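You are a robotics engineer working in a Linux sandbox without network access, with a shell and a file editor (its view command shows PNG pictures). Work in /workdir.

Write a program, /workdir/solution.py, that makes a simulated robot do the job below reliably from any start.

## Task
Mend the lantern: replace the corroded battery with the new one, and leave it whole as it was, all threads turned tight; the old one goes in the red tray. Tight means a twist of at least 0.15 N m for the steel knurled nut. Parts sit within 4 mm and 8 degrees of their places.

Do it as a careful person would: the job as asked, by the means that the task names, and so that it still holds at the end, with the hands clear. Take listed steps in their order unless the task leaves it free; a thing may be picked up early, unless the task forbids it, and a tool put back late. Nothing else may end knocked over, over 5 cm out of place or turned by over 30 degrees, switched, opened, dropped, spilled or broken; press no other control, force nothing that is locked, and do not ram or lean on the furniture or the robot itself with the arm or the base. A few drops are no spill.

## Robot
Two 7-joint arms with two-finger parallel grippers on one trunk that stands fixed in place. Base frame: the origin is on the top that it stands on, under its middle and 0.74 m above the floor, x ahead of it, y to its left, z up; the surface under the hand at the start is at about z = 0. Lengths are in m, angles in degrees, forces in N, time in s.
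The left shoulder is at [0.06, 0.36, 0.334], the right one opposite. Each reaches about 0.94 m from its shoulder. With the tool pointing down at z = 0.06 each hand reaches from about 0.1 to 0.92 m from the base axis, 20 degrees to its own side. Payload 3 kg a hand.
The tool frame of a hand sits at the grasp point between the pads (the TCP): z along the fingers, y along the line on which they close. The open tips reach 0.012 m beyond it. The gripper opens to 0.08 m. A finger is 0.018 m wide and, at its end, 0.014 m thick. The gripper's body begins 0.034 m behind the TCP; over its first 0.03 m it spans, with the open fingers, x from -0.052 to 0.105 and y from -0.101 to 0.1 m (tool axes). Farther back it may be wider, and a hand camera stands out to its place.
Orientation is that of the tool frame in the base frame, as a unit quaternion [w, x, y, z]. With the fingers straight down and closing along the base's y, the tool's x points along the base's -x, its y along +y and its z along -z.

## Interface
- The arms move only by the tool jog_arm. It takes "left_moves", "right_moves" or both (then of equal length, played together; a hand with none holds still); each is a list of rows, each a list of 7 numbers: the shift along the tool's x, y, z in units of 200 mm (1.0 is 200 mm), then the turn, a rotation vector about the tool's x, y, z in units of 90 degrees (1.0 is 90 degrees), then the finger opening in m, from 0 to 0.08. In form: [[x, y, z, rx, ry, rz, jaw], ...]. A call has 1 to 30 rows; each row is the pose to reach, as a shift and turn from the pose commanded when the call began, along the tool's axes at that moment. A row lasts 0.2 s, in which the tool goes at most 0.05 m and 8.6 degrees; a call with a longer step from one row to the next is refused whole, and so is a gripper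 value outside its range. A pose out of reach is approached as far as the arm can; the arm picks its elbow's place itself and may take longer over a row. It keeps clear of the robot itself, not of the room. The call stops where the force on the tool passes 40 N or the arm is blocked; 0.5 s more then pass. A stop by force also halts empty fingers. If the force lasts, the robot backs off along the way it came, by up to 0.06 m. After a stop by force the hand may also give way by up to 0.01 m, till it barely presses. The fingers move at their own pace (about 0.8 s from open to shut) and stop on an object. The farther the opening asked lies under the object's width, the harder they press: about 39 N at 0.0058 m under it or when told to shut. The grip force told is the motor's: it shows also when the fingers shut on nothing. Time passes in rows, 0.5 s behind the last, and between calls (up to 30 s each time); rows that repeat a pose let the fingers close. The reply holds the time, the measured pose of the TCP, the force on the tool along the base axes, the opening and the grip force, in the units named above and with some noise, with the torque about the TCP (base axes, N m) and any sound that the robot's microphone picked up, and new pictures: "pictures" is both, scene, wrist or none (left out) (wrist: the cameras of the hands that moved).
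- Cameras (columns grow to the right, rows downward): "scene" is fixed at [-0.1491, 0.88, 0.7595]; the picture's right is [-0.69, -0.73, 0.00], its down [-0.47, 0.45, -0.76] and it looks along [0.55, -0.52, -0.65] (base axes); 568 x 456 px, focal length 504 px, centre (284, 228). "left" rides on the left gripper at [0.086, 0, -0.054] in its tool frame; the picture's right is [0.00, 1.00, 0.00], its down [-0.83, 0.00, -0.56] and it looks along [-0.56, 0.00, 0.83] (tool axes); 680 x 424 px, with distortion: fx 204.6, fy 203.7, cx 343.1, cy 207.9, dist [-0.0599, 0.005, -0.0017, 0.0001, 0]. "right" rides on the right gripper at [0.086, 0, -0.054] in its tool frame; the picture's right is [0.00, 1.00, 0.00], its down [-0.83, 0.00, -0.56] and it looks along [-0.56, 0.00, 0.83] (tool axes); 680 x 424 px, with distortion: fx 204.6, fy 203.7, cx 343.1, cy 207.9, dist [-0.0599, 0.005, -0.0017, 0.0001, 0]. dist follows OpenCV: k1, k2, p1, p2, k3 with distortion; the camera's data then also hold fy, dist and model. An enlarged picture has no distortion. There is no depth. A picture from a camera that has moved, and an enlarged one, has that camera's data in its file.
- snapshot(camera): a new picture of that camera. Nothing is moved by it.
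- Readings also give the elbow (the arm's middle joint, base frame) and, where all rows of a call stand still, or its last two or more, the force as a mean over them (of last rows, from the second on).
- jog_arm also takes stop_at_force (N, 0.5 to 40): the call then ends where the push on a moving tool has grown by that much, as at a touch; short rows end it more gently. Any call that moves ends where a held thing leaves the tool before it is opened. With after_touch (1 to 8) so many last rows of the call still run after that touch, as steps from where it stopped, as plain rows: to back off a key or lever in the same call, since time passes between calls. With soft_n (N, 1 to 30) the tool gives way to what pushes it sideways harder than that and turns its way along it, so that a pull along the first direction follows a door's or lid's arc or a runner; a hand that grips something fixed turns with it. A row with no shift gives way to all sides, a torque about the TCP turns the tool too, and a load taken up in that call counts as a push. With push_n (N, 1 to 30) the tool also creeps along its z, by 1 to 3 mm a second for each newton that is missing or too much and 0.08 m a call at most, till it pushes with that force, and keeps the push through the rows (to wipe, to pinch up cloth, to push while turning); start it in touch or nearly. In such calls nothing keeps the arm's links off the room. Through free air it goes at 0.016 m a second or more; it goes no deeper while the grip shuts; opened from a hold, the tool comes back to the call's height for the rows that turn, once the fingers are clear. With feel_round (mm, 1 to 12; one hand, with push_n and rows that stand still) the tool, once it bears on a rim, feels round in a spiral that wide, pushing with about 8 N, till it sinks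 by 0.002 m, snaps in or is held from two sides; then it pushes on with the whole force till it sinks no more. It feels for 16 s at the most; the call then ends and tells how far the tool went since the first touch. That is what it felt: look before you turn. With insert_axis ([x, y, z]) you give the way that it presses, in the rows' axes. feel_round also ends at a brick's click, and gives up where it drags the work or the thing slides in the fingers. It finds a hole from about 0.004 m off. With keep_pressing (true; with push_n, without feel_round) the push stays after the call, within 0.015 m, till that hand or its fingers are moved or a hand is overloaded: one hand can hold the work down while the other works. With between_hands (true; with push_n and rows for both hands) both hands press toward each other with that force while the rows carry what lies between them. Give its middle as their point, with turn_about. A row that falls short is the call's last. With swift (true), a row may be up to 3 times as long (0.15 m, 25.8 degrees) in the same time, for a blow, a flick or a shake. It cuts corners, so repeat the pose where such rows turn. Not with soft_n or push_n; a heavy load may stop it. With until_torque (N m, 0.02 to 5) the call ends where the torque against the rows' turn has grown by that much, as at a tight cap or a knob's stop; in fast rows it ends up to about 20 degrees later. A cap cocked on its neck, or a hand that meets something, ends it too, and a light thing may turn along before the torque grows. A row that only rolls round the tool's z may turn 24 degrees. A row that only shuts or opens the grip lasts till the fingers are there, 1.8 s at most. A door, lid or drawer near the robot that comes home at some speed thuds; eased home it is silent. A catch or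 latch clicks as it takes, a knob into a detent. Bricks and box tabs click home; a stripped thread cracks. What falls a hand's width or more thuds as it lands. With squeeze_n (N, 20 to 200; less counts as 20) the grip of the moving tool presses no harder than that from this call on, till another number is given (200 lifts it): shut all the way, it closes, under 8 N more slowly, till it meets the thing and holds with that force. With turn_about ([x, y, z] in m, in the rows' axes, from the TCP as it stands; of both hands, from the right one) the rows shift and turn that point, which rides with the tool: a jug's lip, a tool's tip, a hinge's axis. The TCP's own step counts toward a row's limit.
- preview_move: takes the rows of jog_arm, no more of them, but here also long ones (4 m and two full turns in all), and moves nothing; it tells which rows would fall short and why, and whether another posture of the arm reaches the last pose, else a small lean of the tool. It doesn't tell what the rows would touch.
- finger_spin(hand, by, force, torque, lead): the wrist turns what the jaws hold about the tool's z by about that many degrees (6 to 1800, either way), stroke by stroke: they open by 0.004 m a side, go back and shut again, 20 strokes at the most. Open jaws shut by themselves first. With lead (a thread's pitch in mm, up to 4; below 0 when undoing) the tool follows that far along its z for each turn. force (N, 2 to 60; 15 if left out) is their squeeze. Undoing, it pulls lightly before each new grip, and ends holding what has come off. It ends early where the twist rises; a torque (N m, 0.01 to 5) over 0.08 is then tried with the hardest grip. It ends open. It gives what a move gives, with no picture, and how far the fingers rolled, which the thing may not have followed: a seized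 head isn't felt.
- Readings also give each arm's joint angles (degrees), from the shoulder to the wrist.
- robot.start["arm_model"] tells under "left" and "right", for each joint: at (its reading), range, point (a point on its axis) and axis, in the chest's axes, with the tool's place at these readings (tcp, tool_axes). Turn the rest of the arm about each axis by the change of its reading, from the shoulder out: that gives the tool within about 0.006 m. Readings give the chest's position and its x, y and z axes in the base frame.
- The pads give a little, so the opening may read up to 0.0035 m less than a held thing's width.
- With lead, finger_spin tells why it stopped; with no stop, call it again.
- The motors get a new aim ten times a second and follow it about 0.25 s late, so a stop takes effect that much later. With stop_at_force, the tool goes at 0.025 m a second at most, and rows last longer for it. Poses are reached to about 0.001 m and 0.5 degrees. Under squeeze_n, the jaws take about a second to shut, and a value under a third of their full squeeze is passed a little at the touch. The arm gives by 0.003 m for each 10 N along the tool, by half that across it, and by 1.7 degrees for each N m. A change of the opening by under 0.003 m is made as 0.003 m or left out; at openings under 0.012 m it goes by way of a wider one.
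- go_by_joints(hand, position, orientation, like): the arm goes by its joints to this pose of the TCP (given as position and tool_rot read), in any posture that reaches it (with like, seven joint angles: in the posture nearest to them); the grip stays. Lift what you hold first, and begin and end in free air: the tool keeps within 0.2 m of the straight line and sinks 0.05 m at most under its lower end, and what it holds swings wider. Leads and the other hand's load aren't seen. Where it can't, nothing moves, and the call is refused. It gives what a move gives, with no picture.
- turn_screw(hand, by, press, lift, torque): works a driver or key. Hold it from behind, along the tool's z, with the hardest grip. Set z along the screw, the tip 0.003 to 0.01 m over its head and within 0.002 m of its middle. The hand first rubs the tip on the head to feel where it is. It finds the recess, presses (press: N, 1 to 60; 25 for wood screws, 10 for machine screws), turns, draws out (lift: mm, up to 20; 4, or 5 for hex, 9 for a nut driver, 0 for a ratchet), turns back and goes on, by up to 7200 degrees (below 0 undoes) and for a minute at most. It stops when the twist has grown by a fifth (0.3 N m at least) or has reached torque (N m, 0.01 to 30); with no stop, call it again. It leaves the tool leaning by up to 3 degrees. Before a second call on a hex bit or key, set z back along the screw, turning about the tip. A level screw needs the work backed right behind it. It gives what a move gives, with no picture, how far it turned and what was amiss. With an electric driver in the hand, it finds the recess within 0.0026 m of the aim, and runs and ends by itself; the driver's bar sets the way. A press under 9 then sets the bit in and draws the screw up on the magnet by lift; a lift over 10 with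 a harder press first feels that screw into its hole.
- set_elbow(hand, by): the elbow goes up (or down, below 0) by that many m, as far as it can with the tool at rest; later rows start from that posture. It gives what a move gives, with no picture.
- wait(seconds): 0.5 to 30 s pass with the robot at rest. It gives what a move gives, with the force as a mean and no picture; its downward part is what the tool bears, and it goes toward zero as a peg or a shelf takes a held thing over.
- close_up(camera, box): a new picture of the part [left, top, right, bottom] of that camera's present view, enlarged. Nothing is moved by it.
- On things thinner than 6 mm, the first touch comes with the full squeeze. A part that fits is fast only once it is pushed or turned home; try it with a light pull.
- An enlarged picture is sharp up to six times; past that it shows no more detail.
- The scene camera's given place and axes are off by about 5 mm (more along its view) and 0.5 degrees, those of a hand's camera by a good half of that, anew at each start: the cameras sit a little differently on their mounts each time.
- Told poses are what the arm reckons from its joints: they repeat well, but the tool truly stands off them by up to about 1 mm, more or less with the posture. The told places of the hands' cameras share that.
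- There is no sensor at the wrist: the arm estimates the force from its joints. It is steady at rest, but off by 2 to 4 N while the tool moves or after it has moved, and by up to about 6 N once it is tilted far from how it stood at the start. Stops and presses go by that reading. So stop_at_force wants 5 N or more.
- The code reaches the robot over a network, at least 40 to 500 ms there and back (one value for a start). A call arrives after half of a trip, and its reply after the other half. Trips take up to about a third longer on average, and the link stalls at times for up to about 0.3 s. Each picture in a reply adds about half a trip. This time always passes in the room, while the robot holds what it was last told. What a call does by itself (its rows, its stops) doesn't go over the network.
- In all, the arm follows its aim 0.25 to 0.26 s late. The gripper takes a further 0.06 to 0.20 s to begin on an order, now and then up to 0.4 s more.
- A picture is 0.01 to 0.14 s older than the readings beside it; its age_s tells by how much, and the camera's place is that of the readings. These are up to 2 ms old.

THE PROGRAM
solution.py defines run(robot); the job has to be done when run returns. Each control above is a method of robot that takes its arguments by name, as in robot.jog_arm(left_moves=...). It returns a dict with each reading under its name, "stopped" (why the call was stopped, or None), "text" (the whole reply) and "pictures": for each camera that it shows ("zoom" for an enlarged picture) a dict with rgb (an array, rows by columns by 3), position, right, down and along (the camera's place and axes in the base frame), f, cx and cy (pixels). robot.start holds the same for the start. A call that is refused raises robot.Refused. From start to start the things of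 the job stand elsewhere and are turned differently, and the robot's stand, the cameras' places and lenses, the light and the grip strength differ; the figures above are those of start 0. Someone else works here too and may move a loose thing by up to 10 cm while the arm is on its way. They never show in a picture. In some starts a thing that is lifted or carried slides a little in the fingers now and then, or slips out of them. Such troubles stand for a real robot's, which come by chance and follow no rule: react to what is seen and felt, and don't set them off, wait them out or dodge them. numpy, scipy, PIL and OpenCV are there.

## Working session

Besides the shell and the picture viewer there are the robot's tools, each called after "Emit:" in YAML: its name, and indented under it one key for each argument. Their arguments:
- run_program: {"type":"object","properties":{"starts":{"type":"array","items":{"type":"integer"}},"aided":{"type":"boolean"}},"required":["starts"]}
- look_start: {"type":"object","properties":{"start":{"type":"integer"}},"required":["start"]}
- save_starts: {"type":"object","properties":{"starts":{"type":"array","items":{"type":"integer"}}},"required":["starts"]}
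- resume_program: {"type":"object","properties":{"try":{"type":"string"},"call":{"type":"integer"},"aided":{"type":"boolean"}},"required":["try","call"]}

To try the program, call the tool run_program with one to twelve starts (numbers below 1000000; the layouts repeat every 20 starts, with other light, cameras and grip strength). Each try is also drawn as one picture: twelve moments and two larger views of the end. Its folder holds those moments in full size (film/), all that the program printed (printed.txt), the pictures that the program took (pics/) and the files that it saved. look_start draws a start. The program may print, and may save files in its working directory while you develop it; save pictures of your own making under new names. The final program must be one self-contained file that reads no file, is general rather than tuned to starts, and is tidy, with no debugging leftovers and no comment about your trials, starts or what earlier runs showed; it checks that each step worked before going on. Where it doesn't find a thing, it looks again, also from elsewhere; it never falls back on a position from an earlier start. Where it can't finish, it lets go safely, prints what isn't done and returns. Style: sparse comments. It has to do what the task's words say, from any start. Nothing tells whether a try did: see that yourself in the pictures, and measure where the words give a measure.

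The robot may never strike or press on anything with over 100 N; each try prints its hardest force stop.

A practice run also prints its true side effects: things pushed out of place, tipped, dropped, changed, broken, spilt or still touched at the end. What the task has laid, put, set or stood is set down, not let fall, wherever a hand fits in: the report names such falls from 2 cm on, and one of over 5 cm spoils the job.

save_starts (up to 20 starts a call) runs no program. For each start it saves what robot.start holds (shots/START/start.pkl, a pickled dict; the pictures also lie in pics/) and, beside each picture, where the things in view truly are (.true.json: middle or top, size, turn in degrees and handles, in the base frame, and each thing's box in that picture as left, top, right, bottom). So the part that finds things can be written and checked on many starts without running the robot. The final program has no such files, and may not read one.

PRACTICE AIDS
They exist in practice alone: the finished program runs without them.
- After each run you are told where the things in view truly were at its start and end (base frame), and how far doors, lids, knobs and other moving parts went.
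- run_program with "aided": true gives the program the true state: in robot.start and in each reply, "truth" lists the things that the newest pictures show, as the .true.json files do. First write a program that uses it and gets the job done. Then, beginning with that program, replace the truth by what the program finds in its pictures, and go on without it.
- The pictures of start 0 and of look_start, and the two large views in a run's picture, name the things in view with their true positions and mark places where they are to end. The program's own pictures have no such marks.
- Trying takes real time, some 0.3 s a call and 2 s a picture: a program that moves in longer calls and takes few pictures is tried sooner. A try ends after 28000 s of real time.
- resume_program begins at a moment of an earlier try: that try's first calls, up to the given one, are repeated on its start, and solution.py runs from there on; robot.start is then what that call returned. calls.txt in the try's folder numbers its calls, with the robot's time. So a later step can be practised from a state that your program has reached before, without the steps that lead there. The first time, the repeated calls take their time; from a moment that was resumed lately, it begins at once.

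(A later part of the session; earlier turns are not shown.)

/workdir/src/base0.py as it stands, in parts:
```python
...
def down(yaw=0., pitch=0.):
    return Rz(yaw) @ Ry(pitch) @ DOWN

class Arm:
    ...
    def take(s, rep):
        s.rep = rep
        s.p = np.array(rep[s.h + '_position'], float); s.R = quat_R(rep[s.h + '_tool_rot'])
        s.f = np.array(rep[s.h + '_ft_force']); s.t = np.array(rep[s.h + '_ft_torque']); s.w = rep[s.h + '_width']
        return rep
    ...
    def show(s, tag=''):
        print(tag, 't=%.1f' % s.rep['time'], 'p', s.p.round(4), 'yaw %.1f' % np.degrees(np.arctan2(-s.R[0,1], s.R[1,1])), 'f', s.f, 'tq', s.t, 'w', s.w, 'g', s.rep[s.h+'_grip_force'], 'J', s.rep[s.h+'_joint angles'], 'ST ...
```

View /workdir/v/a.png

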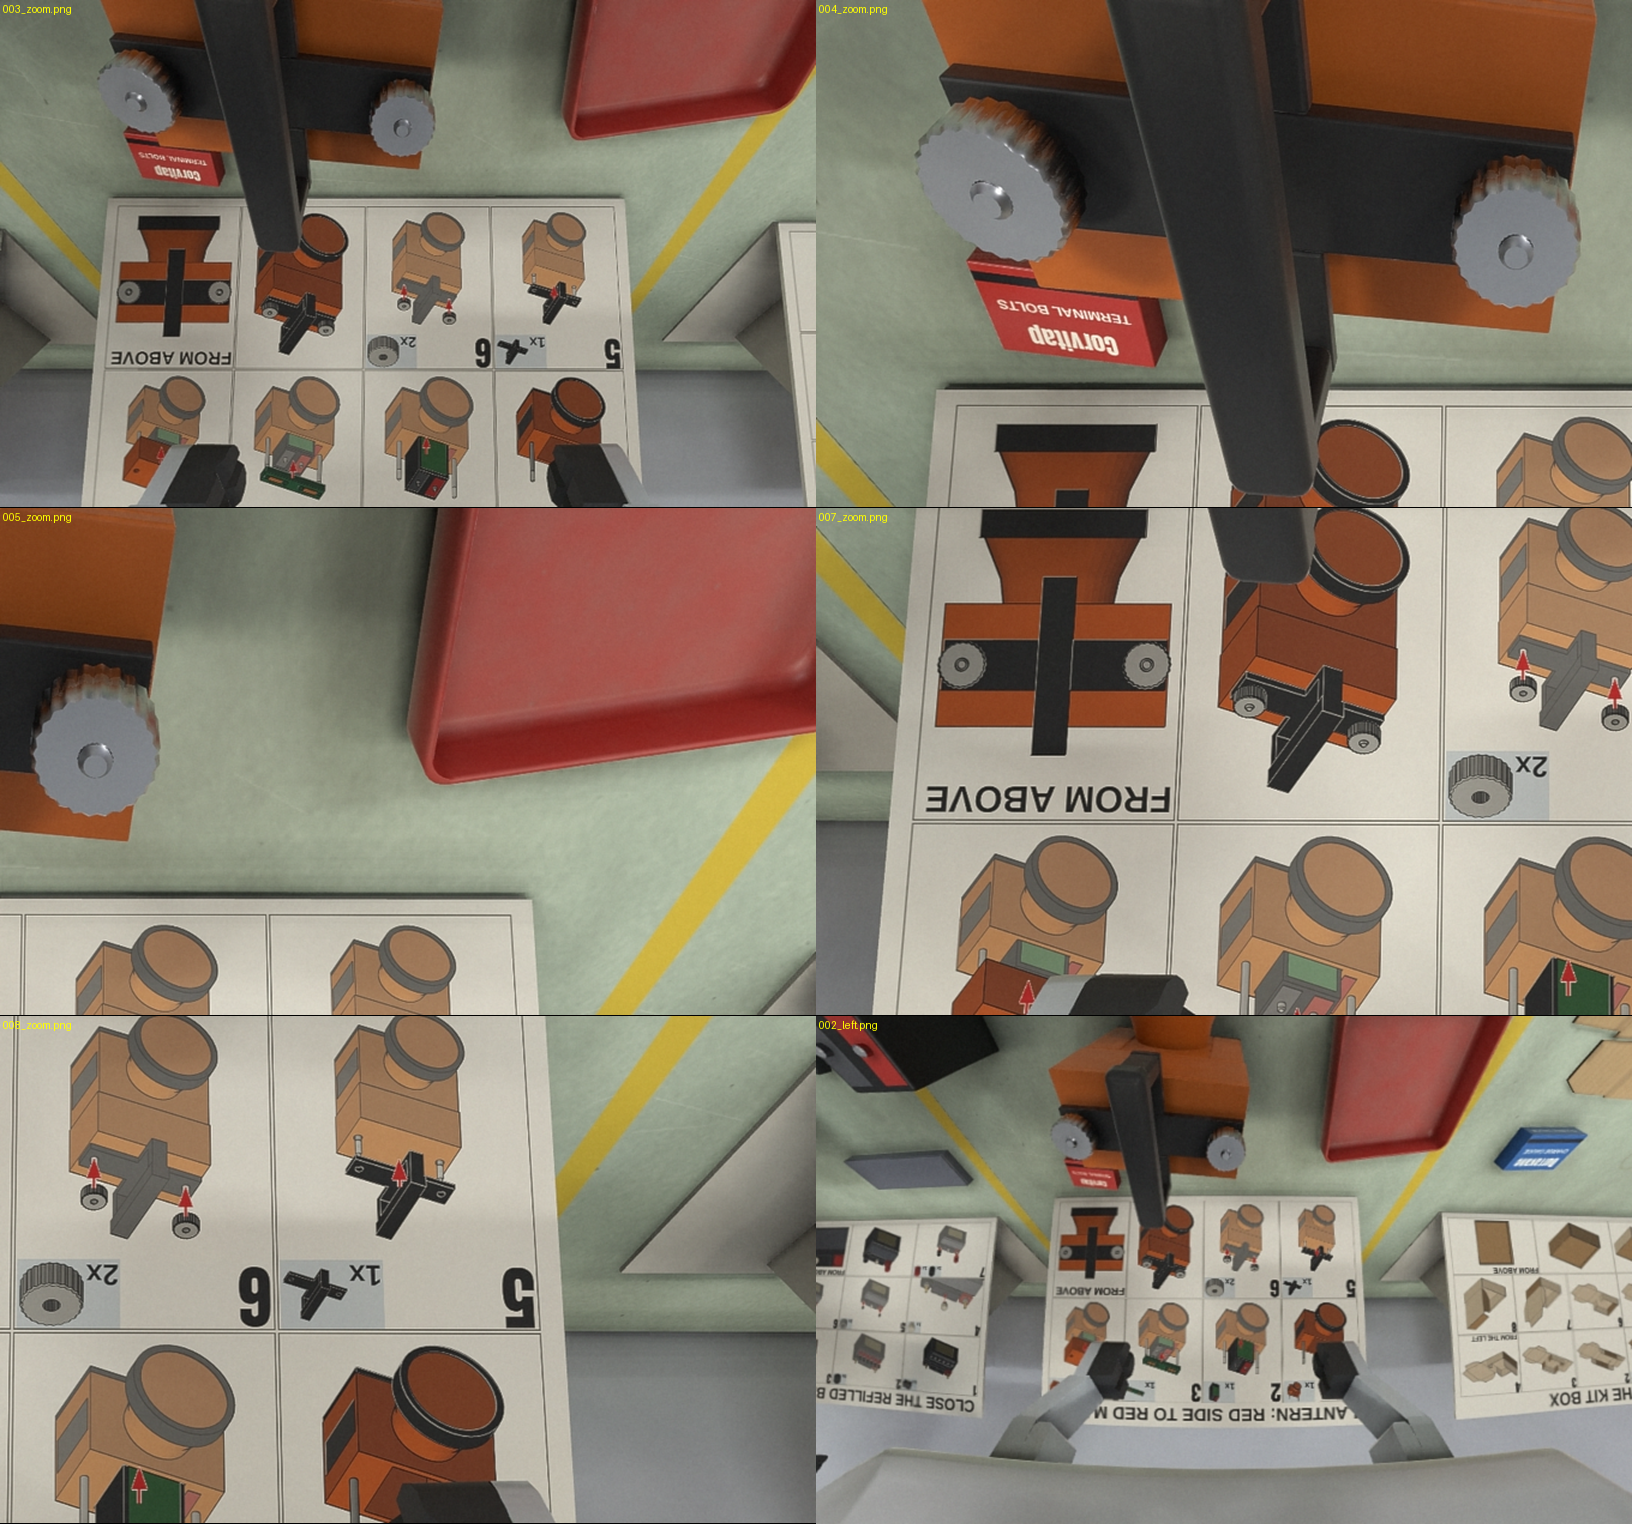

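View /workdir/v/b.png

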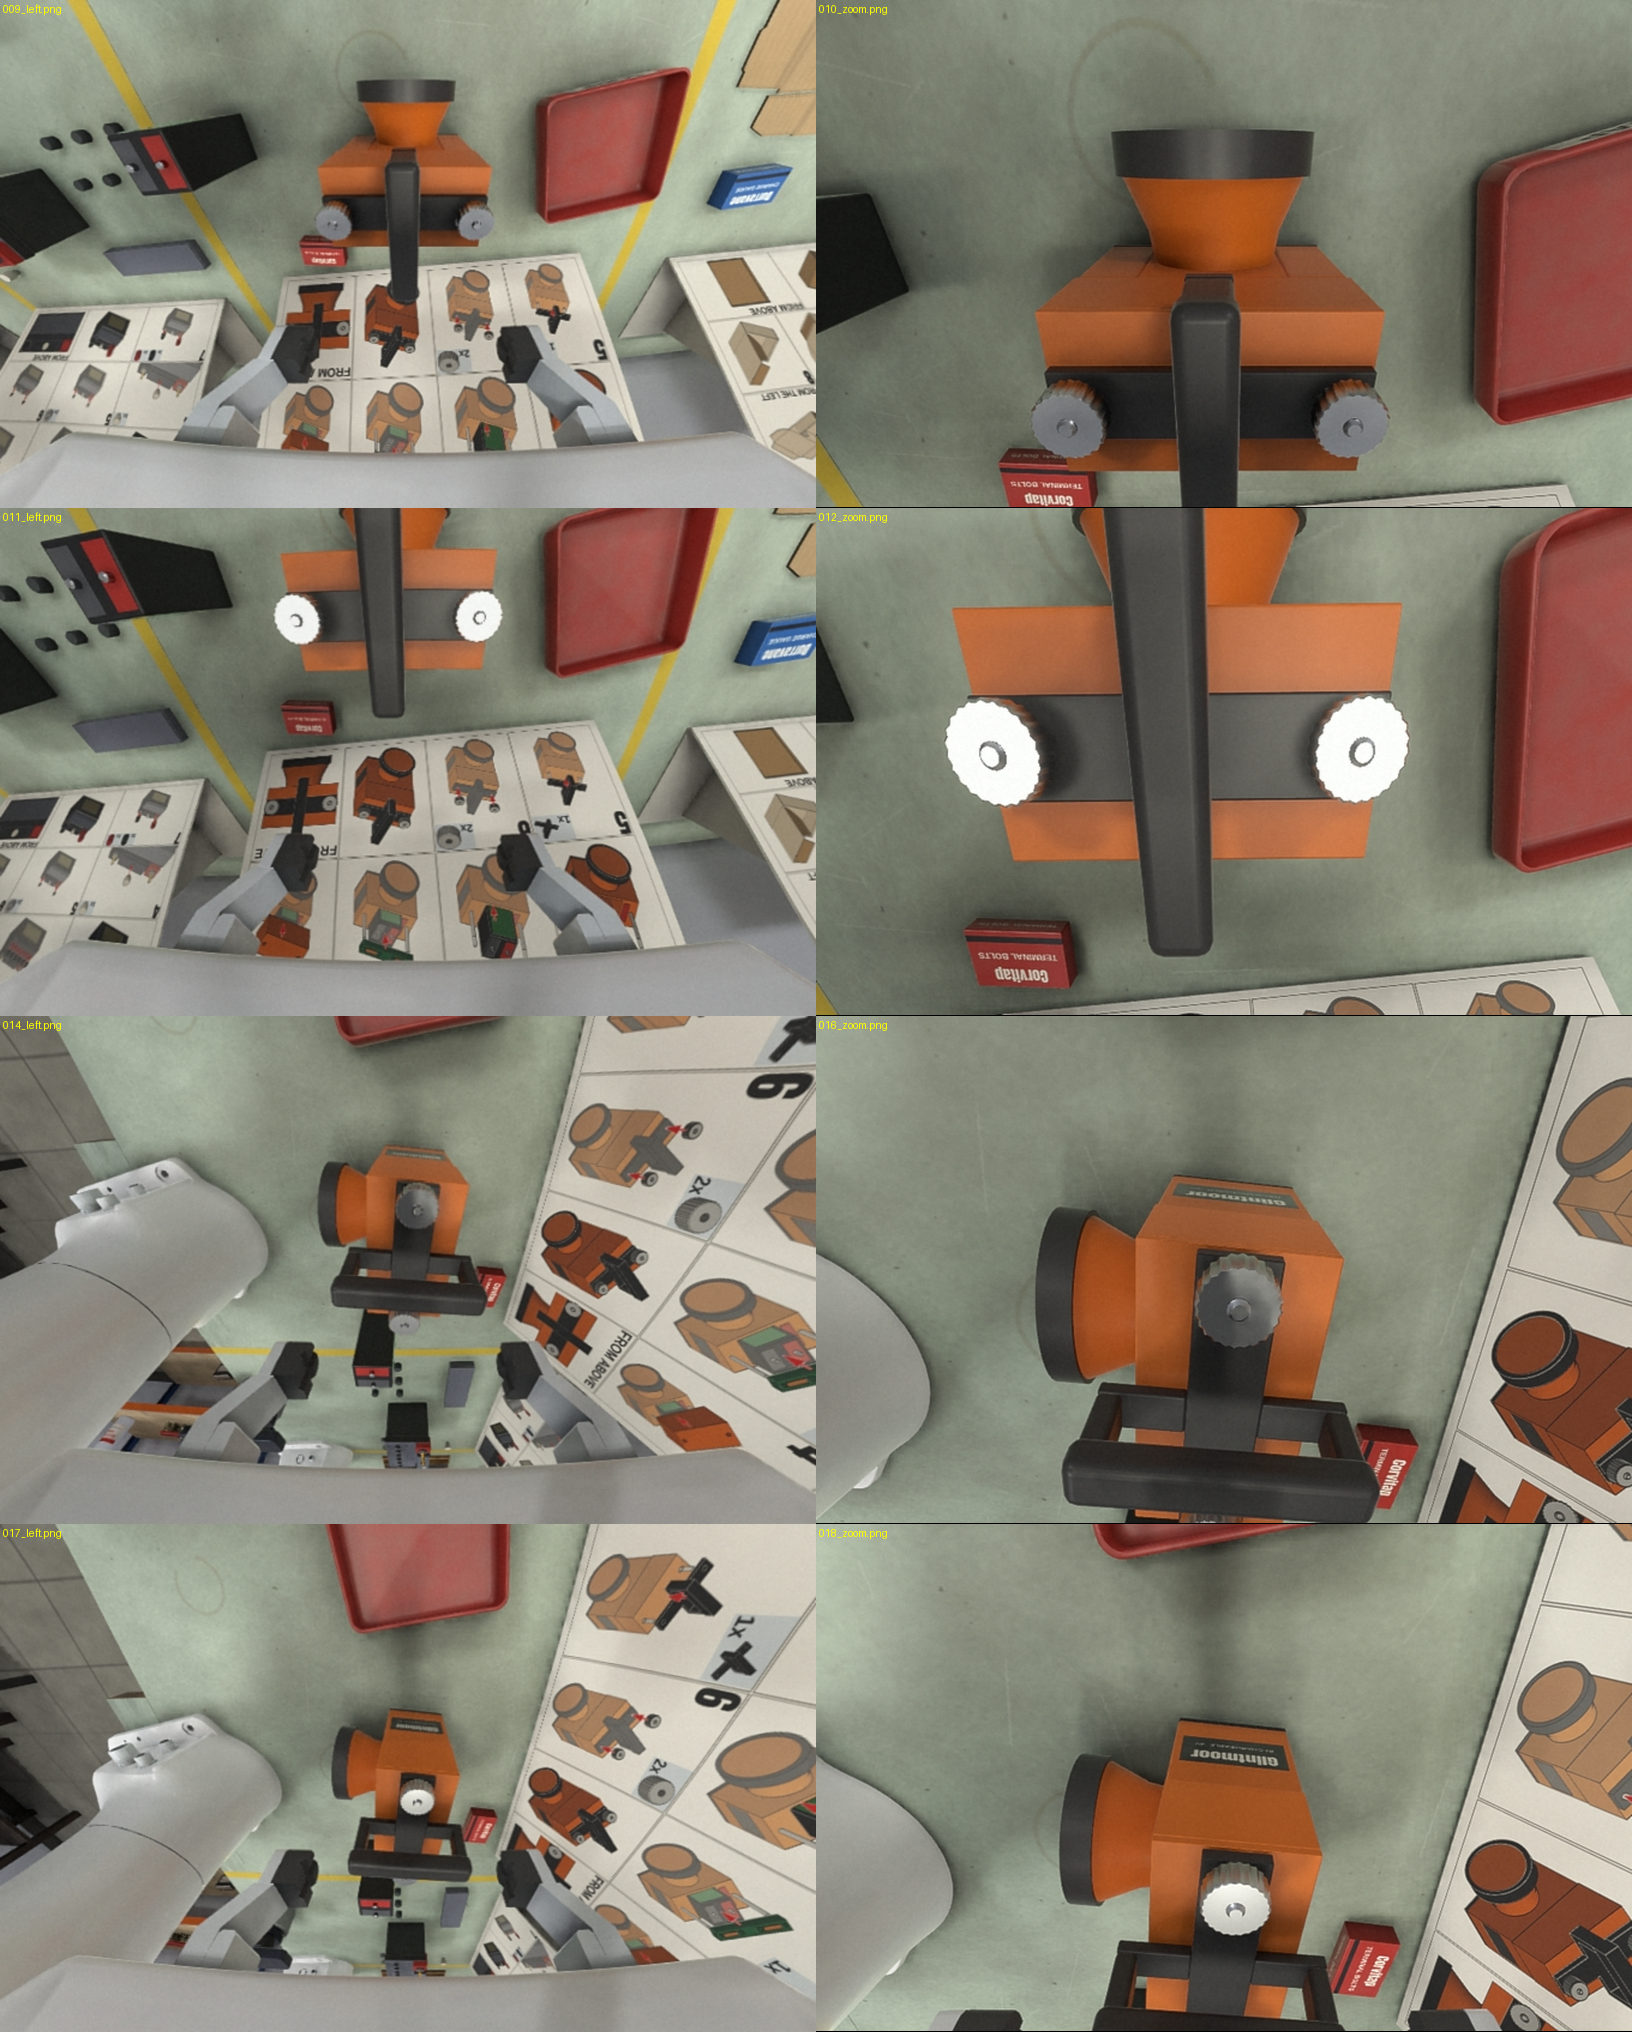

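```bash
cd /workdir; cat > kin.py <<'E'
import numpy as np, pickle
from scipy.spatial.transform import Rotation as Rot
d=pickle.load(open('/workdir/shots/0/start.pkl','rb'))
M=d['arm_model']['left']; chest=np.array(d['chest position'])
at=np.array(M['at']); P=np.array(M['point'])+chest; A=np.array(M['axis']); A/=np.linalg.norm(A,axis=1)[:,None]
lim=np.array(M['range'])
def fk(q):
    R=np.eye(3); t=np.zeros(3); pts=[]; ax=[]
    for i in range(7):
        pts.append(R@P[i]+t); ax.append(R@A[i])
        Ri=Rot.from_rotvec(A[i]*np.radians(q[i]-at[i])).as_matrix()
        t=R@(P[i]-Ri@P[i])+t; R=R@Ri
    return R@(np.array(M['tcp'])+chest)+t, R@np.array(M['tool_axes']).T, np.array(pts), np.array(ax)
if __name__=='__main__':
    np.set_printoptions(precision=4,suppress=True)
    for q in ([0,0,0,0,0,0,0],[0,0,0,90,0,90,0],[-69.4, -86.2, 66.3, 168.5, 66.1, 90.9, -64.7],[39.2, -78.1, -62.2, 173.8, -61.1, 80.9, -56.6]):
        p,R,pts,ax=fk(q); print(q,p); print(R); print(pts); print(ax)
E
python3 kin.py
```

```text
[0, 0, 0, 0, 0, 0, 0] [-0.0279  0.36    1.241 ]
[[ 1.      0.0001 -0.0001]
 [-0.0001  1.      0.    ]
 [ 0.0001 -0.      1.    ]]
[[ 0.0601  0.36    0.3341]
 [ 0.0601  0.36    0.3341]
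 [ 0.0602  0.36    0.6501]
 [ 0.1426  0.36    0.6501]
 [ 0.0602  0.36    1.034 ]
 [ 0.0602  0.36    1.034 ]
 [-0.0279  0.36    1.141 ]]
[[ 0.      0.     -1.    ]
 [ 0.0001  1.      0.    ]
 [ 0.0001  0.     -1.    ]
 [ 0.0001  1.     -0.    ]
 [ 0.0001  0.     -1.    ]
 [ 0.0001  1.      0.    ]
 [ 0.0001 -0.     -1.    ]]
[0, 0, 0, 90, 0, 90, 0] [0.6146 0.3599 0.5256]
[[-1.      0.0001  0.0001]
 [ 0.0001  1.      0.    ]
 [-0.0001  0.     -1.    ]]
[[0.0601 0.36   0.3341]
 [0.0601 0.36   0.3341]
 [0.0602 0.36   0.6501]
 [0.1426 0.36   0.6501]
 [0.5266 0.36   0.7326]
 [0.5266 0.36   0.7326]
 [0.6146 0.36   0.6256]]
[[ 0.      0.     -1.    ]
 [ 0.0001  1.      0.    ]
 [ 0.0001  0.     -1.    ]
 [ 0.0001  1.     -0.    ]
 [-1.      0.0001 -0.0001]
 [ 0.0001  1.     -0.    ]
 [-0.0001 -0.      1.    ]]
[-69.4, -86.2, 66.3, 168.5, 66.1, 90.9, -64.7] [0.3289 0.4047 0.2204]
[[-0.9948  0.1017  0.0007]
 [ 0.1017  0.9948 -0.0012]
 [-0.0008 -0.0011 -1.    ]]
[[ 0.0601  0.36    0.3341]
 [ 0.0601  0.36    0.3341]
 [-0.0509  0.0649  0.3551]
 [ 0.0206  0.0404  0.3882]
 [ 0.2833  0.3296  0.4274]
 [ 0.2833  0.3296  0.4274]
 [ 0.3289  0.4049  0.3204]]
[[ 0.      0.     -1.    ]
 [-0.936   0.3519  0.    ]
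 [ 0.3512  0.934  -0.0662]
 [-0.3549  0.1982  0.9136]
 [-0.5169 -0.8559 -0.0151]
 [-0.856   0.517  -0.0013]
 [-0.0007  0.0012  1.    ]]
[39.2, -78.1, -62.2, 173.8, -61.1, 80.9, -56.6] [0.3072 0.4042 0.2097]
[[ 0.0042  1.      0.0012]
 [ 1.     -0.0042 -0.0028]
 [-0.0028  0.0012 -1.    ]]
[[ 0.0601  0.36    0.3341]
 [ 0.0601  0.36    0.3341]
 [-0.1795  0.5555  0.3993]
 [-0.1272  0.607   0.437 ]
 [ 0.2337  0.4535  0.4165]
 [ 0.2337  0.4535  0.4165]
 [ 0.3071  0.4044  0.3097]]
[[ 0.      0.     -1.    ]
 [ 0.6321  0.7749  0.    ]
 [ 0.7582 -0.6185 -0.2061]
 [ 0.1535  0.4766 -0.8656]
 [-0.8223  0.5474  0.1556]
 [ 0.5539  0.8325 -0.0017]
 [-0.0012  0.0028  1.    ]]
```

```bash
cd /workdir; cat > ik.py <<'E'
import numpy as np
from kin import fk, lim
from scipy.spatial.transform import Rotation as Rot
S=np.array([0.06,0.36,0.334])
def Rz(d): return Rot.from_euler('z', d, degrees=True).as_matrix()
def Ry(d): return Rot.from_euler('y', d, degrees=True).as_matrix()
DOWN=np.diag([-1.,1,-1])
def ik(p,R,q7):
    R6=R@Rz(-q7); W=p+R6@np.array([0.088,0,-0.207]); v=W-S; d=np.linalg.norm(v)
    a=np.hypot(.316,.0825); b=np.hypot(.384,.0825); oa=np.arctan2(.0825,.316); ob=np.arctan2(.0825,.384)
    c=(a*a+b*b-d*d)/(2*a*b)
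    if abs(c)>1: return []
    q4=np.pi-np.arccos(c)+oa+ob
    # in forearm frame: S relative to W
    e=np.array([.0825,0,-.384]); s=e+Ry(-np.degrees(q4))@np.array([-.0825,0,-.316]); vf=-s
    vl=R6.T@v
    h=np.hypot(vl[0],vl[2])
    if abs(vf[2])>h: return []
    out=[]
    for sg in (1,-1):
        ang=np.arctan2(vl[0],vl[2])+sg*np.arccos(vf[2]/h)
        q6=-np.degrees(ang); R5=R6@Ry(-q6)
        v5=R5.T@v
        q5=np.degrees(np.arctan2(v5[1],v5[0])-np.arctan2(vf[1],vf[0]))
        R4=R5@Rz(q5); R3=R4@Ry(-np.degrees(q4)); z=R3[:,2]
        for s2 in (1,-1):
            q2=s2*np.degrees(np.arccos(np.clip(z[2],-1,1))); q1=-np.degrees(np.arctan2(s2*z[1],s2*z[0]))
            R2=Rz(-q1)@Ry(q2); X=R2.T@R3; q3=-np.degrees(np.arctan2(X[1,0],X[0,0]))
            q=np.array([q1,q2,q3,np.degrees(q4),q5,q6,q7]); q[:6]=(q[:6]+180)%360-180
            out.append(q)
    return out
def margin(q): return np.minimum(q-lim[:,0],lim[:,1]-q)
if __name__=='__main__':
    np.set_printoptions(precision=1,suppress=True,linewidth=200)
    p,R,_,_=fk([-69.4, -86.2, 66.3, 168.5, 66.1, 90.9, -64.7]); print(np.array(ik(p,R,-64.7)))
    for z in (0.01,0.06,0.1,0.14,0.18,0.22,0.26,0.3):
        print('z',z)
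        for r in (0.14,0.16,0.18,0.20,0.22,0.24,0.26,0.28,0.30):
            best=None; ok=[]
            for q7 in range(-180,1,2):
                for q in ik(S*[1,1,0]+[r,0,z],DOWN,q7):
                    m=margin(q)[:6].min()
                    if m>0.5: ok.append(q7)
                    if best is None or m>best[0]: best=(m,q)
            print('  r',r,'%.1f'%best[0],best[1],(min(ok),max(ok)) if ok else None)
E
python3 ik.py
```

```text
[]
z 0.01
  r 0.14 5.9 [ -23.9   18.6    8.4  168.1 -157.8    7.1 -142. ] (-150, -104)
  r 0.16 8.7 [ -20.8   19.1    6.1  165.3 -154.9    4.7 -140. ] (-152, -90)
  r 0.18 11.6 [ -17.2   19.7    3.3  162.4 -152.     2.4 -138. ] (-154, -78)
  r 0.2 14.5 [ -13.1   20.5    0.1  159.5 -149.1    0.  -136. ] (-156, -66)
  r 0.22 17.4 [  -8.8   21.5   -3.6  156.6 -146.1   -2.4 -134. ] (-156, -54)
  r 0.24 20.5 [  -4.2   22.7   -7.6  153.5 -143.1   -4.9 -132. ] (-158, -40)
  r 0.26 23.5 [   0.7   24.2  -12.   150.5 -140.    -7.6 -130. ] (-158, -22)
  r 0.28 22.8 [   7.3   25.1  -20.9  151.  -121.3  -10.2 -110. ] (-158, 0)
  r 0.3 19.8 [   8.    28.1  -16.6  142.2 -144.   -13.2 -138. ] (-160, 0)
z 0.06
  r 0.14 3.1 [   9.6    4.7  -20.6  170.8 -160.9   -5.1 -150. ] (-154, -128)
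  r 0.16 6.1 [  12.5    6.5  -23.9  167.9 -157.1   -6.7 -146. ] (-154, -108)
  r 0.18 9.2 [  15.     8.4  -25.9  164.8 -154.4   -8.5 -144. ] (-156, -94)
  r 0.2 12.2 [  17.5   10.4  -28.1  161.6 -151.8  -10.4 -142. ] (-156, -82)
  r 0.22 15.3 [  21.1   12.6  -31.9  158.7 -147.5  -12.4 -138. ] (-158, -82)
  r 0.24 18.4 [  23.8   15.   -34.3  155.5 -144.7  -14.6 -136. ] (-158, -88)
  r 0.26 16.5 [  22.8   17.1  -31.9  151.5 -146.9  -16.5 -140. ] (-158, -44)
  r 0.28 14.7 [  21.4   19.1  -29.4  147.3 -149.3  -18.3 -144. ] (-160, -28)
  r 0.3 12.7 [  21.1   21.2  -28.5  143.4 -150.2  -20.3 -146. ] (-160, 0)
z 0.1
  r 0.14 1.9 [ 134.6    8.3 -144.4  172.1 -161.5  -15.4 -152. ] (-154, -140)
  r 0.16 4.9 [ 114.9    7.6 -125.2  169.1 -157.7  -16.5 -148. ] (-156, -116)
  r 0.18 8.2 [  94.9    7.6 -105.   165.8 -155.2  -17.7 -146. ] (-156, -102)
  r 0.2 11.4 [  77.8    8.6  -87.8  162.6 -152.6  -19.1 -144. ] (-158, -100)
  r 0.22 12.3 [  64.7    9.9  -74.2  159.1 -151.7  -20.5 -144. ] (-158, -104)
  r 0.24 11.3 [  53.8   11.2  -62.4  155.3 -152.4  -21.7 -146. ] (-158, -108)
  r 0.26 9.9 [  45.4   12.7  -53.2  151.5 -153.2  -23.1 -148. ] (-160, -50)
  r 0.28 8.5 [  39.    14.5  -46.2  147.6 -154.2  -24.5 -150. ] (-160, -36)
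  r 0.3 7.8 [-111.9   58.4   88.   166.2  -83.5   58.9  -52. ] (-160, -10)
z 0.14
  r 0.14 1.7 [ 144.6   19.1 -154.5  172.3 -161.4  -26.2 -152. ] (-154, -142)
  r 0.16 4.9 [ 136.3   16.7 -146.3  169.1 -159.   -26.5 -150. ] (-156, -122)
  r 0.18 5.9 [ 125.9   15.  -135.8  165.8 -156.6  -27.1 -148. ] (-156, -124)
  r 0.2 5.6 [ 117.4   12.8 -126.3  162.1 -157.2  -27.4 -150. ] (-158, -126)
  r 0.22 5.1 [ 106.    11.1 -113.9  158.4 -158.   -27.9 -152. ] (-158, -130)
  r 0.24 4.4 [  91.7   10.   -98.9  154.6 -158.9  -28.6 -154. ] (-158, -134)
  r 0.26 3.6 [  75.8    9.8  -82.3  150.8 -160.   -29.4 -156. ] (-160, -140)
  r 0.28 3.7 [-120.1   75.3   96.6  170.3  -81.    76.6  -50. ] (-160, -36)
  r 0.3 7.6 [-114.4   87.3   93.4  166.4  -86.1   88.2  -52. ] (-160, -14)
z 0.18
  r 0.14 -3.0 [ 153.1   27.2 -161.7  170.9 -165.8  -36.  -158. ] None
  r 0.16 -2.3 [ 149.9   23.4 -157.9  167.5 -165.   -35.3 -158. ] None
  r 0.18 -1.8 [ 148.2   19.6 -155.1  163.9 -165.7  -34.8 -160. ] None
  r 0.2 -1.8 [ 142.4   16.6 -149.   160.5 -165.1  -34.8 -160. ] None
  r 0.22 -2.0 [ 134.4   14.  -140.8  157.  -164.5  -35.  -160. ] None
  r 0.24 -1.8 [-125.8   99.8  103.   175.8  -77.8  100.7  -50. ] None
  r 0.26 1.4 [-122.8   90.7  104.2  172.6  -76.    92.5  -50. ] (-50, -48)
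  r 0.28 4.7 [-119.6   84.   104.3  169.3  -74.8   86.7  -50. ] (-52, -32)
  r 0.3 8.5 [-113.8   89.3  101.9  165.5  -78.3   92.2  -52. ] (-52, 0)
z 0.22
  r 0.14 -11.3 [ 170.1   32.5 -173.6  168.2 -175.1  -44.3 -172. ] None
  r 0.16 -10.2 [ 166.4   28.3 -170.5  164.9 -173.5  -43.2 -170. ] None
  r 0.18 -9.4 [ 164.7   24.2 -168.6  161.6 -173.1  -42.4 -170. ] None
  r 0.2 -6.0 [-134.   101.2  119.5  180.   -60.5  101.2  -46. ] None
  r 0.22 -2.7 [-129.    97.7  117.2  176.7  -63.3   99.2  -48. ] None
  r 0.24 0.7 [-123.9   96.1  114.8  173.3  -66.    98.8  -50. ] (-50, -50)
  r 0.26 3.7 [-121.1   90.8  113.8  170.3  -66.6   94.7  -50. ] (-52, -36)
  r 0.28 6.8 [-118.2   86.3  112.7  167.2  -67.    91.3  -50. ] (-52, -12)
  r 0.3 10.0 [-115.2   82.8  111.4  164.   -67.5   88.8  -50. ] (-54, 0)
z 0.26
  r 0.14 -19.6 [-180.    37.5 -180.   165.  -180.   -52.6 -180. ] None
  r 0.16 -13.3 [-131.9  112.3  134.3  179.8  -45.8  112.4  -48. ] None
  r 0.18 -4.5 [-134.9  101.9  134.1  178.5  -46.1  103.   -44. ] None
  r 0.2 -1.6 [-128.3  100.6  129.4  175.4  -51.4  103.5  -48. ] None
  r 0.22 1.1 [-126.3   95.4  127.3  172.9  -53.4   99.6  -48. ] (-50, -46)
  r 0.24 4.2 [-121.5   94.   124.2  169.8  -56.9   99.6  -50. ] (-52, -30)
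  r 0.26 7.0 [-119.    90.   122.3  167.   -58.4   96.9  -50. ] (-54, 0)
  r 0.28 9.9 [-116.3   86.7  120.4  164.1  -59.8   94.7  -50. ] (-54, 0)
  r 0.3 12.9 [-113.5   83.9  118.5  161.1  -61.    93.   -50. ] (-54, 0)
z 0.3
  r 0.14 -3.8 [-144.9  102.8  154.2  177.6  -26.1  104.9  -34. ] None
  r 0.16 -1.5 [-137.5  100.2  147.7  175.5  -32.8  104.   -40. ] None
  r 0.18 0.9 [-131.7   97.9  142.6  173.1  -38.2  103.3  -44. ] (-44, -42)
  r 0.2 3.2 [-127.8   94.9  138.7  170.8  -42.2  101.8  -46. ] (-48, -28)
  r 0.22 5.7 [-123.6   92.8  135.1  168.3  -45.9  101.1  -48. ] (-52, 0)
  r 0.24 8.1 [-121.5   89.1  132.6  165.9  -48.1   98.6  -48. ] (-54, 0)
  r 0.26 10.7 [-119.3   85.7  130.3  163.3  -50.    96.5  -48. ] (-56, 0)
  r 0.28 13.4 [-116.8   82.7  127.9  160.6  -51.7   94.7  -48. ] (-56, 0)
  r 0.3 16.2 [-114.1   80.1  125.7  157.8  -53.3   93.3  -48. ] (-56, 0)
```

```bash
cd /workdir; sed -i 's/R6=R@Rz(-q7)/R6=R@Rz(q7)/' ik.py; cat >> src/base0.py <<'E'

def truth(rep, name):
    return [t for t in rep['truth'] if t['name'] == name]
def tshow(rep):
    for t in rep['truth']:
        if any(k in t['name'] for k in ('lantern', 'nut', 'contact', 'new bat', 'corroded', 'bar', 'board', 'bridge')) or t['name'] not in KNOWN:
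            print('     ', t['name'], t.get('centre'), t.get('size'), t.get('yaw'), t.get('tilt'), t.get('foot_top_z'))
KNOWN = {'scrap tray','leaflet','long valve cover','red tray','refilled battery','rubber valve cap','red bolt carton','blue gauge carton','flat brown box inner wall','flat brown box right front ear','flat brown box wall top','flat brown box left front ear'}
def note(rep):
    for l in rep['text'].split('\n'):
        if not l.startswith(('time','left_','right_','chest')): print('    |', l)
E
cat src/base0.py - > solution.py <<'E'

def run(robot):
    L = Arm(robot, 'left')
    h = truth(robot.start, 'lantern handle')[0]
    c = np.array(h['centre']); yaw = h['yaw'] + 90
    R = down(yaw, 22)
    def go(*a, **k):
        rep = L.go(*a, **k); L.show(); note(rep); return rep
    go([c[0]+0.02, c[1], 0.22], R, jaw=0.04, pictures='wrist')
    go([c[0], c[1], 0.162], R, step=0.015, pictures='wrist')
    go(jaw=0.0, hold=2)
    rep = L.take(robot.wait(seconds=1)); L.show('before')
    go(L.p + [0, 0, 0.008], step=0.003, pictures='both')
    rep = L.take(robot.wait(seconds=1)); L.show('lifted'); tshow(rep)
    go([0.37, 0.41, L.p[2]], down(0, 22), step=0.01, astep=2)
    go(L.p - [0, 0, 0.008], step=0.003)
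    rep = go(jaw=0.04, hold=2)
    rep = go(L.p + [0, 0, 0.05], pictures='both'); tshow(rep)
    n = np.array(max(truth(rep, 'steel knurled nut'), key=lambda t: t['centre'][1])['centre'])
    go([n[0], n[1], 0.21], down(-90), jaw=0.036, pictures='wrist')
    go([n[0], n[1], 0.141], down(-90), step=0.015, pictures='both')
    rep = L.take(robot.finger_spin(hand='left', by=-360, force=30, lead=-1.0)); L.show('spin'); note(rep)
    rep = robot.snapshot(camera='left'); tshow(rep)
    rep = robot.snapshot(camera='scene'); tshow(rep)
E
```

```text
(no output)
```

Emit:
run_program:
  starts: [0]
  aided: true

```text
start 0: the program ran to its end; ended at 61 s after 15 calls; force stops 0; side effects: none; picture: runs/003_start0/film.png
truly, at the start (base frame, m): orange lantern middle [0.285, 0.407, 0.074], turned -96.0 degrees; new battery middle [0.262, 0.219, 0.053], turned -92.0 degrees; lantern hood middle [0.308, 0.405, 0.101], turned -96.0 degrees; lantern handle middle [0.308, 0.405, 0.147], turned -96.0 degrees; steel knurled nut middle [0.313, 0.447, 0.138], turned -96.0 degrees; steel knurled nut middle [0.304, 0.362, 0.138], turned -96.0 degrees; scrap tray top [0.312, 0.608, 0.004], turned -81.0 degrees; leaflet middle [0.582, -0.12, 0.133], turned -90.0 degrees; long valve cover middle [0.398, 0.03, 0.007], turned -90.0 degrees; leaflet middle [0.546, 0.417, 0.133], turned -90.0 degrees; red tray middle [0.312, 0.608, 0.015], turned -81.0 degrees; refilled battery middle [0.298, -0.12, 0.058], turned -90.0 degrees; rubber valve cap middle [0.283, 0.002, 0.006], turned -90.0 degrees; rubber valve cap middle [0.283, 0.048, 0.006], turned -90.0 degrees; rubber valve cap middle [0.283, 0.094, 0.006], turned -90.0 degrees
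truly, at the end (base frame, m): orange lantern middle [0.338, 0.527, 0.074], turned 173.0 degrees; new battery middle [0.262, 0.219, 0.053], turned -92.0 degrees; lantern hood middle [0.335, 0.504, 0.101], turned 173.0 degrees; lantern handle middle [0.335, 0.504, 0.147], turned 173.0 degrees; steel knurled nut middle [0.378, 0.499, 0.138], turned 173.0 degrees; steel knurled nut middle [0.292, 0.509, 0.138], turned 173.0 degrees; scrap tray top [0.299, 0.648, 0.004], turned -78.0 degrees; leaflet middle [0.565, 0.419, 0.133], turned -91.0 degrees; red bolt carton middle [0.408, 0.284, 0.01], turned -98.0 degrees; red tray middle [0.299, 0.648, 0.015], turned -78.0 degrees; leaflet middle [0.582, -0.12, 0.133], turned -90.0 degrees; long valve cover middle [0.398, 0.03, 0.007], turned -90.0 degrees; blue gauge carton middle [0.368, 0.82, 0.01], turned -86.0 degrees; flat brown box inner wall middle [0.183, 0.77, 0.002], turned to 0.0 degrees (shut 90.0, open 0.0); rubber valve cap middle [0.283, 0.094, 0.006], turned -90.0 degrees; flat brown box right front ear middle [0.288, 0.821, 0.002], turned to -0.0 degrees (shut 90.0, open 0.0)
truly, parts that move: flat brown box inner wall turns from 90 (shut) to 0 (open) degrees: 0 at the start, 0 to 0 on the way, 0 at the end; flat brown box right front ear turns from 90 (shut) to 0 (open) degrees: -0 at the start, -0 to -0 on the way, -0 at the end
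697 0.4096 0.2126] yaw -0.1 f [ 0.8 -0.3  0. ] tq [-0.04  0.17 -0.15] w 0.0404 g 0.2 J [-16.9, -17.7, 9.5, 154.2, -0.4, 64.7, -8.3] STOP None
    | left joints allow a turn about the tool's z of: [210.0, -180.0]
      orange lantern [0.347, 0.41, 0.074] [0.104, 0.104, 0.147] -90.0 0 [0.0, 0.147]
      new battery [0.262, 0.219, 0.053] [0.047, 0.047, 0.106] -92.0 0 [0.0, 0.106]
      lantern hood [0.37, 0.41, 0.101] [0.106, 0.058, 0.047] -90.0 0 [0.078, 0.125]
      lantern handle [0.37, 0.41, 0.147] [0.104, 0.084, 0.044] -90.0 0 [0.125, 0.169]
      steel knurled nut [0.37, 0.453, 0.138] [0.022, 0.022, 0.014] -90.0 0 [0.131, 0.145]
      steel knurled nut [0.37, 0.367, 0.138] [0.022, 0.022, 0.014] -90.0 0 [0.131, 0.145]
 t=22.1 p [0.3702 0.4528 0.2099] yaw -90.2 f [-0.7 -0.9 -0.3] tq [-0.01 -0.12  0.12] w 0.0364 g 0.0 J [-6.1, -29.3, -12.4, 167.3, -9.1, 41.8, -100.2] STOP None
    | left joints allow a turn about the tool's z of: [150.0, -270.0]
 t=24.2 p [0.3699 0.4529 0.1411] yaw -89.8 f [-0.3 -0.1  0.9] tq [0.02 0.13 0.06] w 0.0364 g 0.1 J [-4.9, -15.4, -14.3, 169.8, -9.0, 25.5, -100.5] STOP None
    | left joints allow a turn about the tool's z of: [150.0, -270.0]
spin t=59.6 p [0.3699 0.4538 0.1382] yaw -19.9 f [0.3 0.  0.9] tq [-0.08 -0.07  0.04] w 0.0 g 29.9 J [-29.5, -14.8, 15.2, 169.7, 9.5, 24.9, -43.3] STOP the grip shut on nothing
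    | fingers rolled: -251.0
    | strokes: 3
    | stopped: the grip shut on nothing
      orange lantern [0.338, 0.527, 0.074] [0.104, 0.104, 0.147] 173.0 0 [0.0, 0.147]
      new battery [0.262, 0.219, 0.053] [0.047, 0.047, 0.106] -92.0 0 [0.0, 0.106]
      lantern hood [0.335, 0.504, 0.101] [0.106, 0.058, 0.047] 173.0 0 [0.078, 0.125]
      lantern handle [0.335, 0.504, 0.147] [0.104, 0.084, 0.044] 173.0 0 [0.125, 0.169]
      steel knurled nut [0.378, 0.499, 0.138] [0.022, 0.022, 0.014] 173.0 0 [0.131, 0.145]
      steel knurled nut [0.292, 0.509, 0.138] [0.022, 0.022, 0.014] 173.0 0 [0.131, 0.145]
      orange lantern [0.338, 0.527, 0.074] [0.104, 0.104, 0.147] 173.0 0 [0.0, 0.147]
      new battery [0.262, 0.219, 0.053] [0.047, 0.047, 0.106] -92.0 0 [0.0, 0.106]
      lantern hood [0.335, 0.504, 0.101] [0.106, 0.058, 0.047] 173.0 0 [0.078, 0.125]
      lantern handle [0.335, 0.504, 0.147] [0.104, 0.084, 0.044] 173.0 0 [0.125, 0.169]
      steel knurled nut [0.378, 0.499, 0.138] [0.022, 0.022, 0.014] 173.0 0 [0.131, 0.145]
      steel knurled nut [0.292, 0.509, 0.138] [0.022, 0.022, 0.014] 173.0 0 [0.131, 0.145]
```

```bash
cd /workdir; cut -c1-400 runs/003_start0/printed.txt | head -50
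```

```text
 t=2.1 p [0.3268 0.405  0.2195] yaw -6.2 f [ 0.3  0.1 -0.5] tq [-0.03 -0.02 -0.06] w 0.04 g 0.1 J [-16.0, -26.9, 9.9, 161.0, -1.0, 67.1, -13.6] STOP None
    | left joints allow a turn about the tool's z of: [250.0, -190.0]
 t=4.2 p [0.309  0.4052 0.162 ] yaw -6.1 f [-0.5 -1.5  0.3] tq [ 0.08 -0.15 -0.03] w 0.04 g 0.0 J [-16.4, -21.3, 10.1, 167.0, -1.8, 55.5, -12.4] STOP None
    | left joints allow a turn about the tool's z of: [210.0, -180.0]
 t=6.2 p [0.309  0.4049 0.1622] yaw -5.6 f [-0.8 -2.   1. ] tq [ 0.06 -0.06 -0.02] w 0.0154 g 39.0 J [-16.4, -21.4, 10.2, 167.0, -1.6, 55.6, -12.0] STOP None
    | left joints allow a turn about the tool's z of: [210.0, -180.0]
before t=8.1 p [0.3091 0.4049 0.1622] yaw -5.6 f [-0.9 -1.8  1.1] tq [ 0.05 -0.09 -0.05] w 0.0154 g 39.3 J [-16.4, -21.4, 10.1, 167.0, -1.6, 55.6, -12.0] STOP None
 t=9.6 p [0.3087 0.4048 0.1706] yaw -5.7 f [-1.3 -0.3 -9.8] tq [-0.14 -0.13 -0.02] w 0.0154 g 39.2 J [-16.1, -23.1, 9.9, 166.8, -1.3, 57.4, -12.5] STOP None
    | left joints allow a turn about the tool's z of: [240.0, -180.0]
lifted t=11.9 p [0.3092 0.4051 0.1706] yaw -5.7 f [ -1.4   0.5 -11.1] tq [-0.17 -0.16 -0.02] w 0.0154 g 38.7 J [-16.2, -23.0, 9.9, 166.7, -1.4, 57.4, -12.5] STOP None
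      orange lantern [0.286, 0.407, 0.082] [0.104, 0.104, 0.147] -96.0 0 [0.008, 0.156]
      new battery [0.262, 0.219, 0.053] [0.047, 0.047, 0.106] -92.0 0 [0.0, 0.106]
      lantern hood [0.308, 0.405, 0.11] [0.106, 0.058, 0.047] -96.0 0 [0.086, 0.133]
      lantern handle [0.308, 0.405, 0.155] [0.104, 0.084, 0.044] -96.0 0 [0.133, 0.177]
      steel knurled nut [0.313, 0.448, 0.146] [0.022, 0.022, 0.014] -96.0 0 [0.139, 0.153]
      steel knurled nut [0.304, 0.362, 0.146] [0.022, 0.022, 0.014] -96.0 0 [0.139, 0.153]
 t=14.2 p [0.3698 0.4094 0.1704] yaw -0.1 f [ 0.7 -1.2 -9.3] tq [-0.06  0.11 -0.09] w 0.0154 g 38.9 J [-17.4, -11.7, 10.1, 156.1, -1.1, 57.0, -7.3] STOP None
    | left joints allow a turn about the tool's z of: [200.0, -130.0]
 t=15.6 p [0.3701 0.4097 0.1624] yaw -0.1 f [-0.4 -1.1 -9. ] tq [-0.12  0.06  0.02] w 0.0154 g 38.9 J [-17.5, -10.4, 10.2, 156.3, -1.5, 55.5, -6.9] STOP None
    | left joints allow a turn about the tool's z of: [200.0, -130.0]
 t=17.3 p [0.37   0.4096 0.1624] yaw -0.1 f [-0.3 -0.3 -0.5] tq [-0.14  0.24  0.07] w 0.0404 g 0.1 J [-17.5, -10.4, 10.1, 156.3, -1.5, 55.5, -6.9] STOP None
    | left joints allow a turn about the tool's z of: [200.0, -130.0]
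 t=18.5 p [0.3697 0.4096 0.2126] yaw -0.1 f [ 0.8 -0.3  0. ] tq [-0.04  0.17 -0.15] w 0.0404 g 0.2 J [-16.9, -17.7, 9.5, 154.2, -0.4, 64.7, -8.3] STOP None
    | left joints allow a turn about the tool's z of: [210.0, -180.0]
      orange lantern [0.347, 0.41, 0.074] [0.104, 0.104, 0.147] -90.0 0 [0.0, 0.147]
      new battery [0.262, 0.219, 0.053] [0.047, 0.047, 0.106] -92.0 0 [0.0, 0.106]
      lantern hood [0.37, 0.41, 0.101] [0.106, 0.058, 0.047] -90.0 0 [0.078, 0.125]
      lantern handle [0.37, 0.41, 0.147] [0.104, 0.084, 0.044] -90.0 0 [0.125, 0.169]
      steel knurled nut [0.37, 0.453, 0.138] [0.022, 0.022, 0.014] -90.0 0 [0.131, 0.145]
      steel knurled nut [0.37, 0.367, 0.138] [0.022, 0.022, 0.014] -90.0 0 [0.131, 0.145]
 t=22.1 p [0.3702 0.4528 0.2099] yaw -90.2 f [-0.7 -0.9 -0.3] tq [-0.01 -0.12  0.12] w 0.0364 g 0.0 J [-6.1, -29.3, -12.4, 167.3, -9.1, 41.8, -100.2] STOP None
    | left joints allow a turn about the tool's z of: [150.0, -270.0]
 t=24.2 p [0.3699 0.4529 0.1411] yaw -89.8 f [-0.3 -0.1  0.9] tq [0.02 0.13 0.06] w 0.0364 g 0.1 J [-4.9, -15.4, -14.3, 169.8, -9.0, 25.5, -100.5] STOP None
    | left joints allow a turn about the tool's z of: [150.0, -270.0]
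spin t=59.6 p [0.3699 0.4538 0.1382] yaw -19.9 f [0.3 0.  0.9] tq [-0.08 -0.07  0.04] w 0.0 g 29.9 J [-29.5, -14.8, 15.2, 169.7, 9.5, 24.9, -43.3] STOP the grip shut on nothing
    | fingers rolled: -251.0
    | strokes: 3
    | stopped: the grip shut on nothing
      orange lantern [0.338, 0.527, 0.074] [0.104, 0.104, 0.147] 173.0 0 [0.0, 0.147]
      new battery [0.262, 0.219, 0.053] [0.047, 0.047, 0.106] -92.0 0 [0.0, 0.106]
      lantern hood [0.335, 0.504, 0.101] [0.106, 0.058, 0.047] 173.0 0 [0.078, 0.125]
      lantern handle [0.335, 0.504, 0.147] [0.104, 0.084, 0.044] 173.0 0 [0.125, 0.169]
      steel knurled nut [0.378, 0.499, 0.138] [0.022, 0.022, 0.014] 173.0 0 [0.131, 0.145]
      steel knurled nut [0.292, 0.509, 0.138] [0.022, 0.022, 0.014] 173.0 0 [0.131, 0.145]
      orange lantern [0.338, 0.527, 0.074] [0.104, 0.104, 0.147] 173.0 0 [0.0, 0.147]
      new battery [0.262, 0.219, 0.053] [0.047, 0.047, 0.106] -92.0 0 [0.0, 0.106]
      lantern hood [0.335, 0.504, 0.101] [0.106, 0.058, 0.047] 173.0 0 [0.078, 0.125]
      lantern handle [0.335, 0.504, 0.147] [0.104, 0.084, 0.044] 173.0 0 [0.125, 0.169]
      steel knurled nut [0.378, 0.499, 0.138] [0.022, 0.022, 0.014] 173.0 0 [0.131, 0.145]
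      steel knurled nut [0.292, 0.509, 0.138] [0.022, 0.022, 0.014] 173.0 0 [0.131, 0.145]
```

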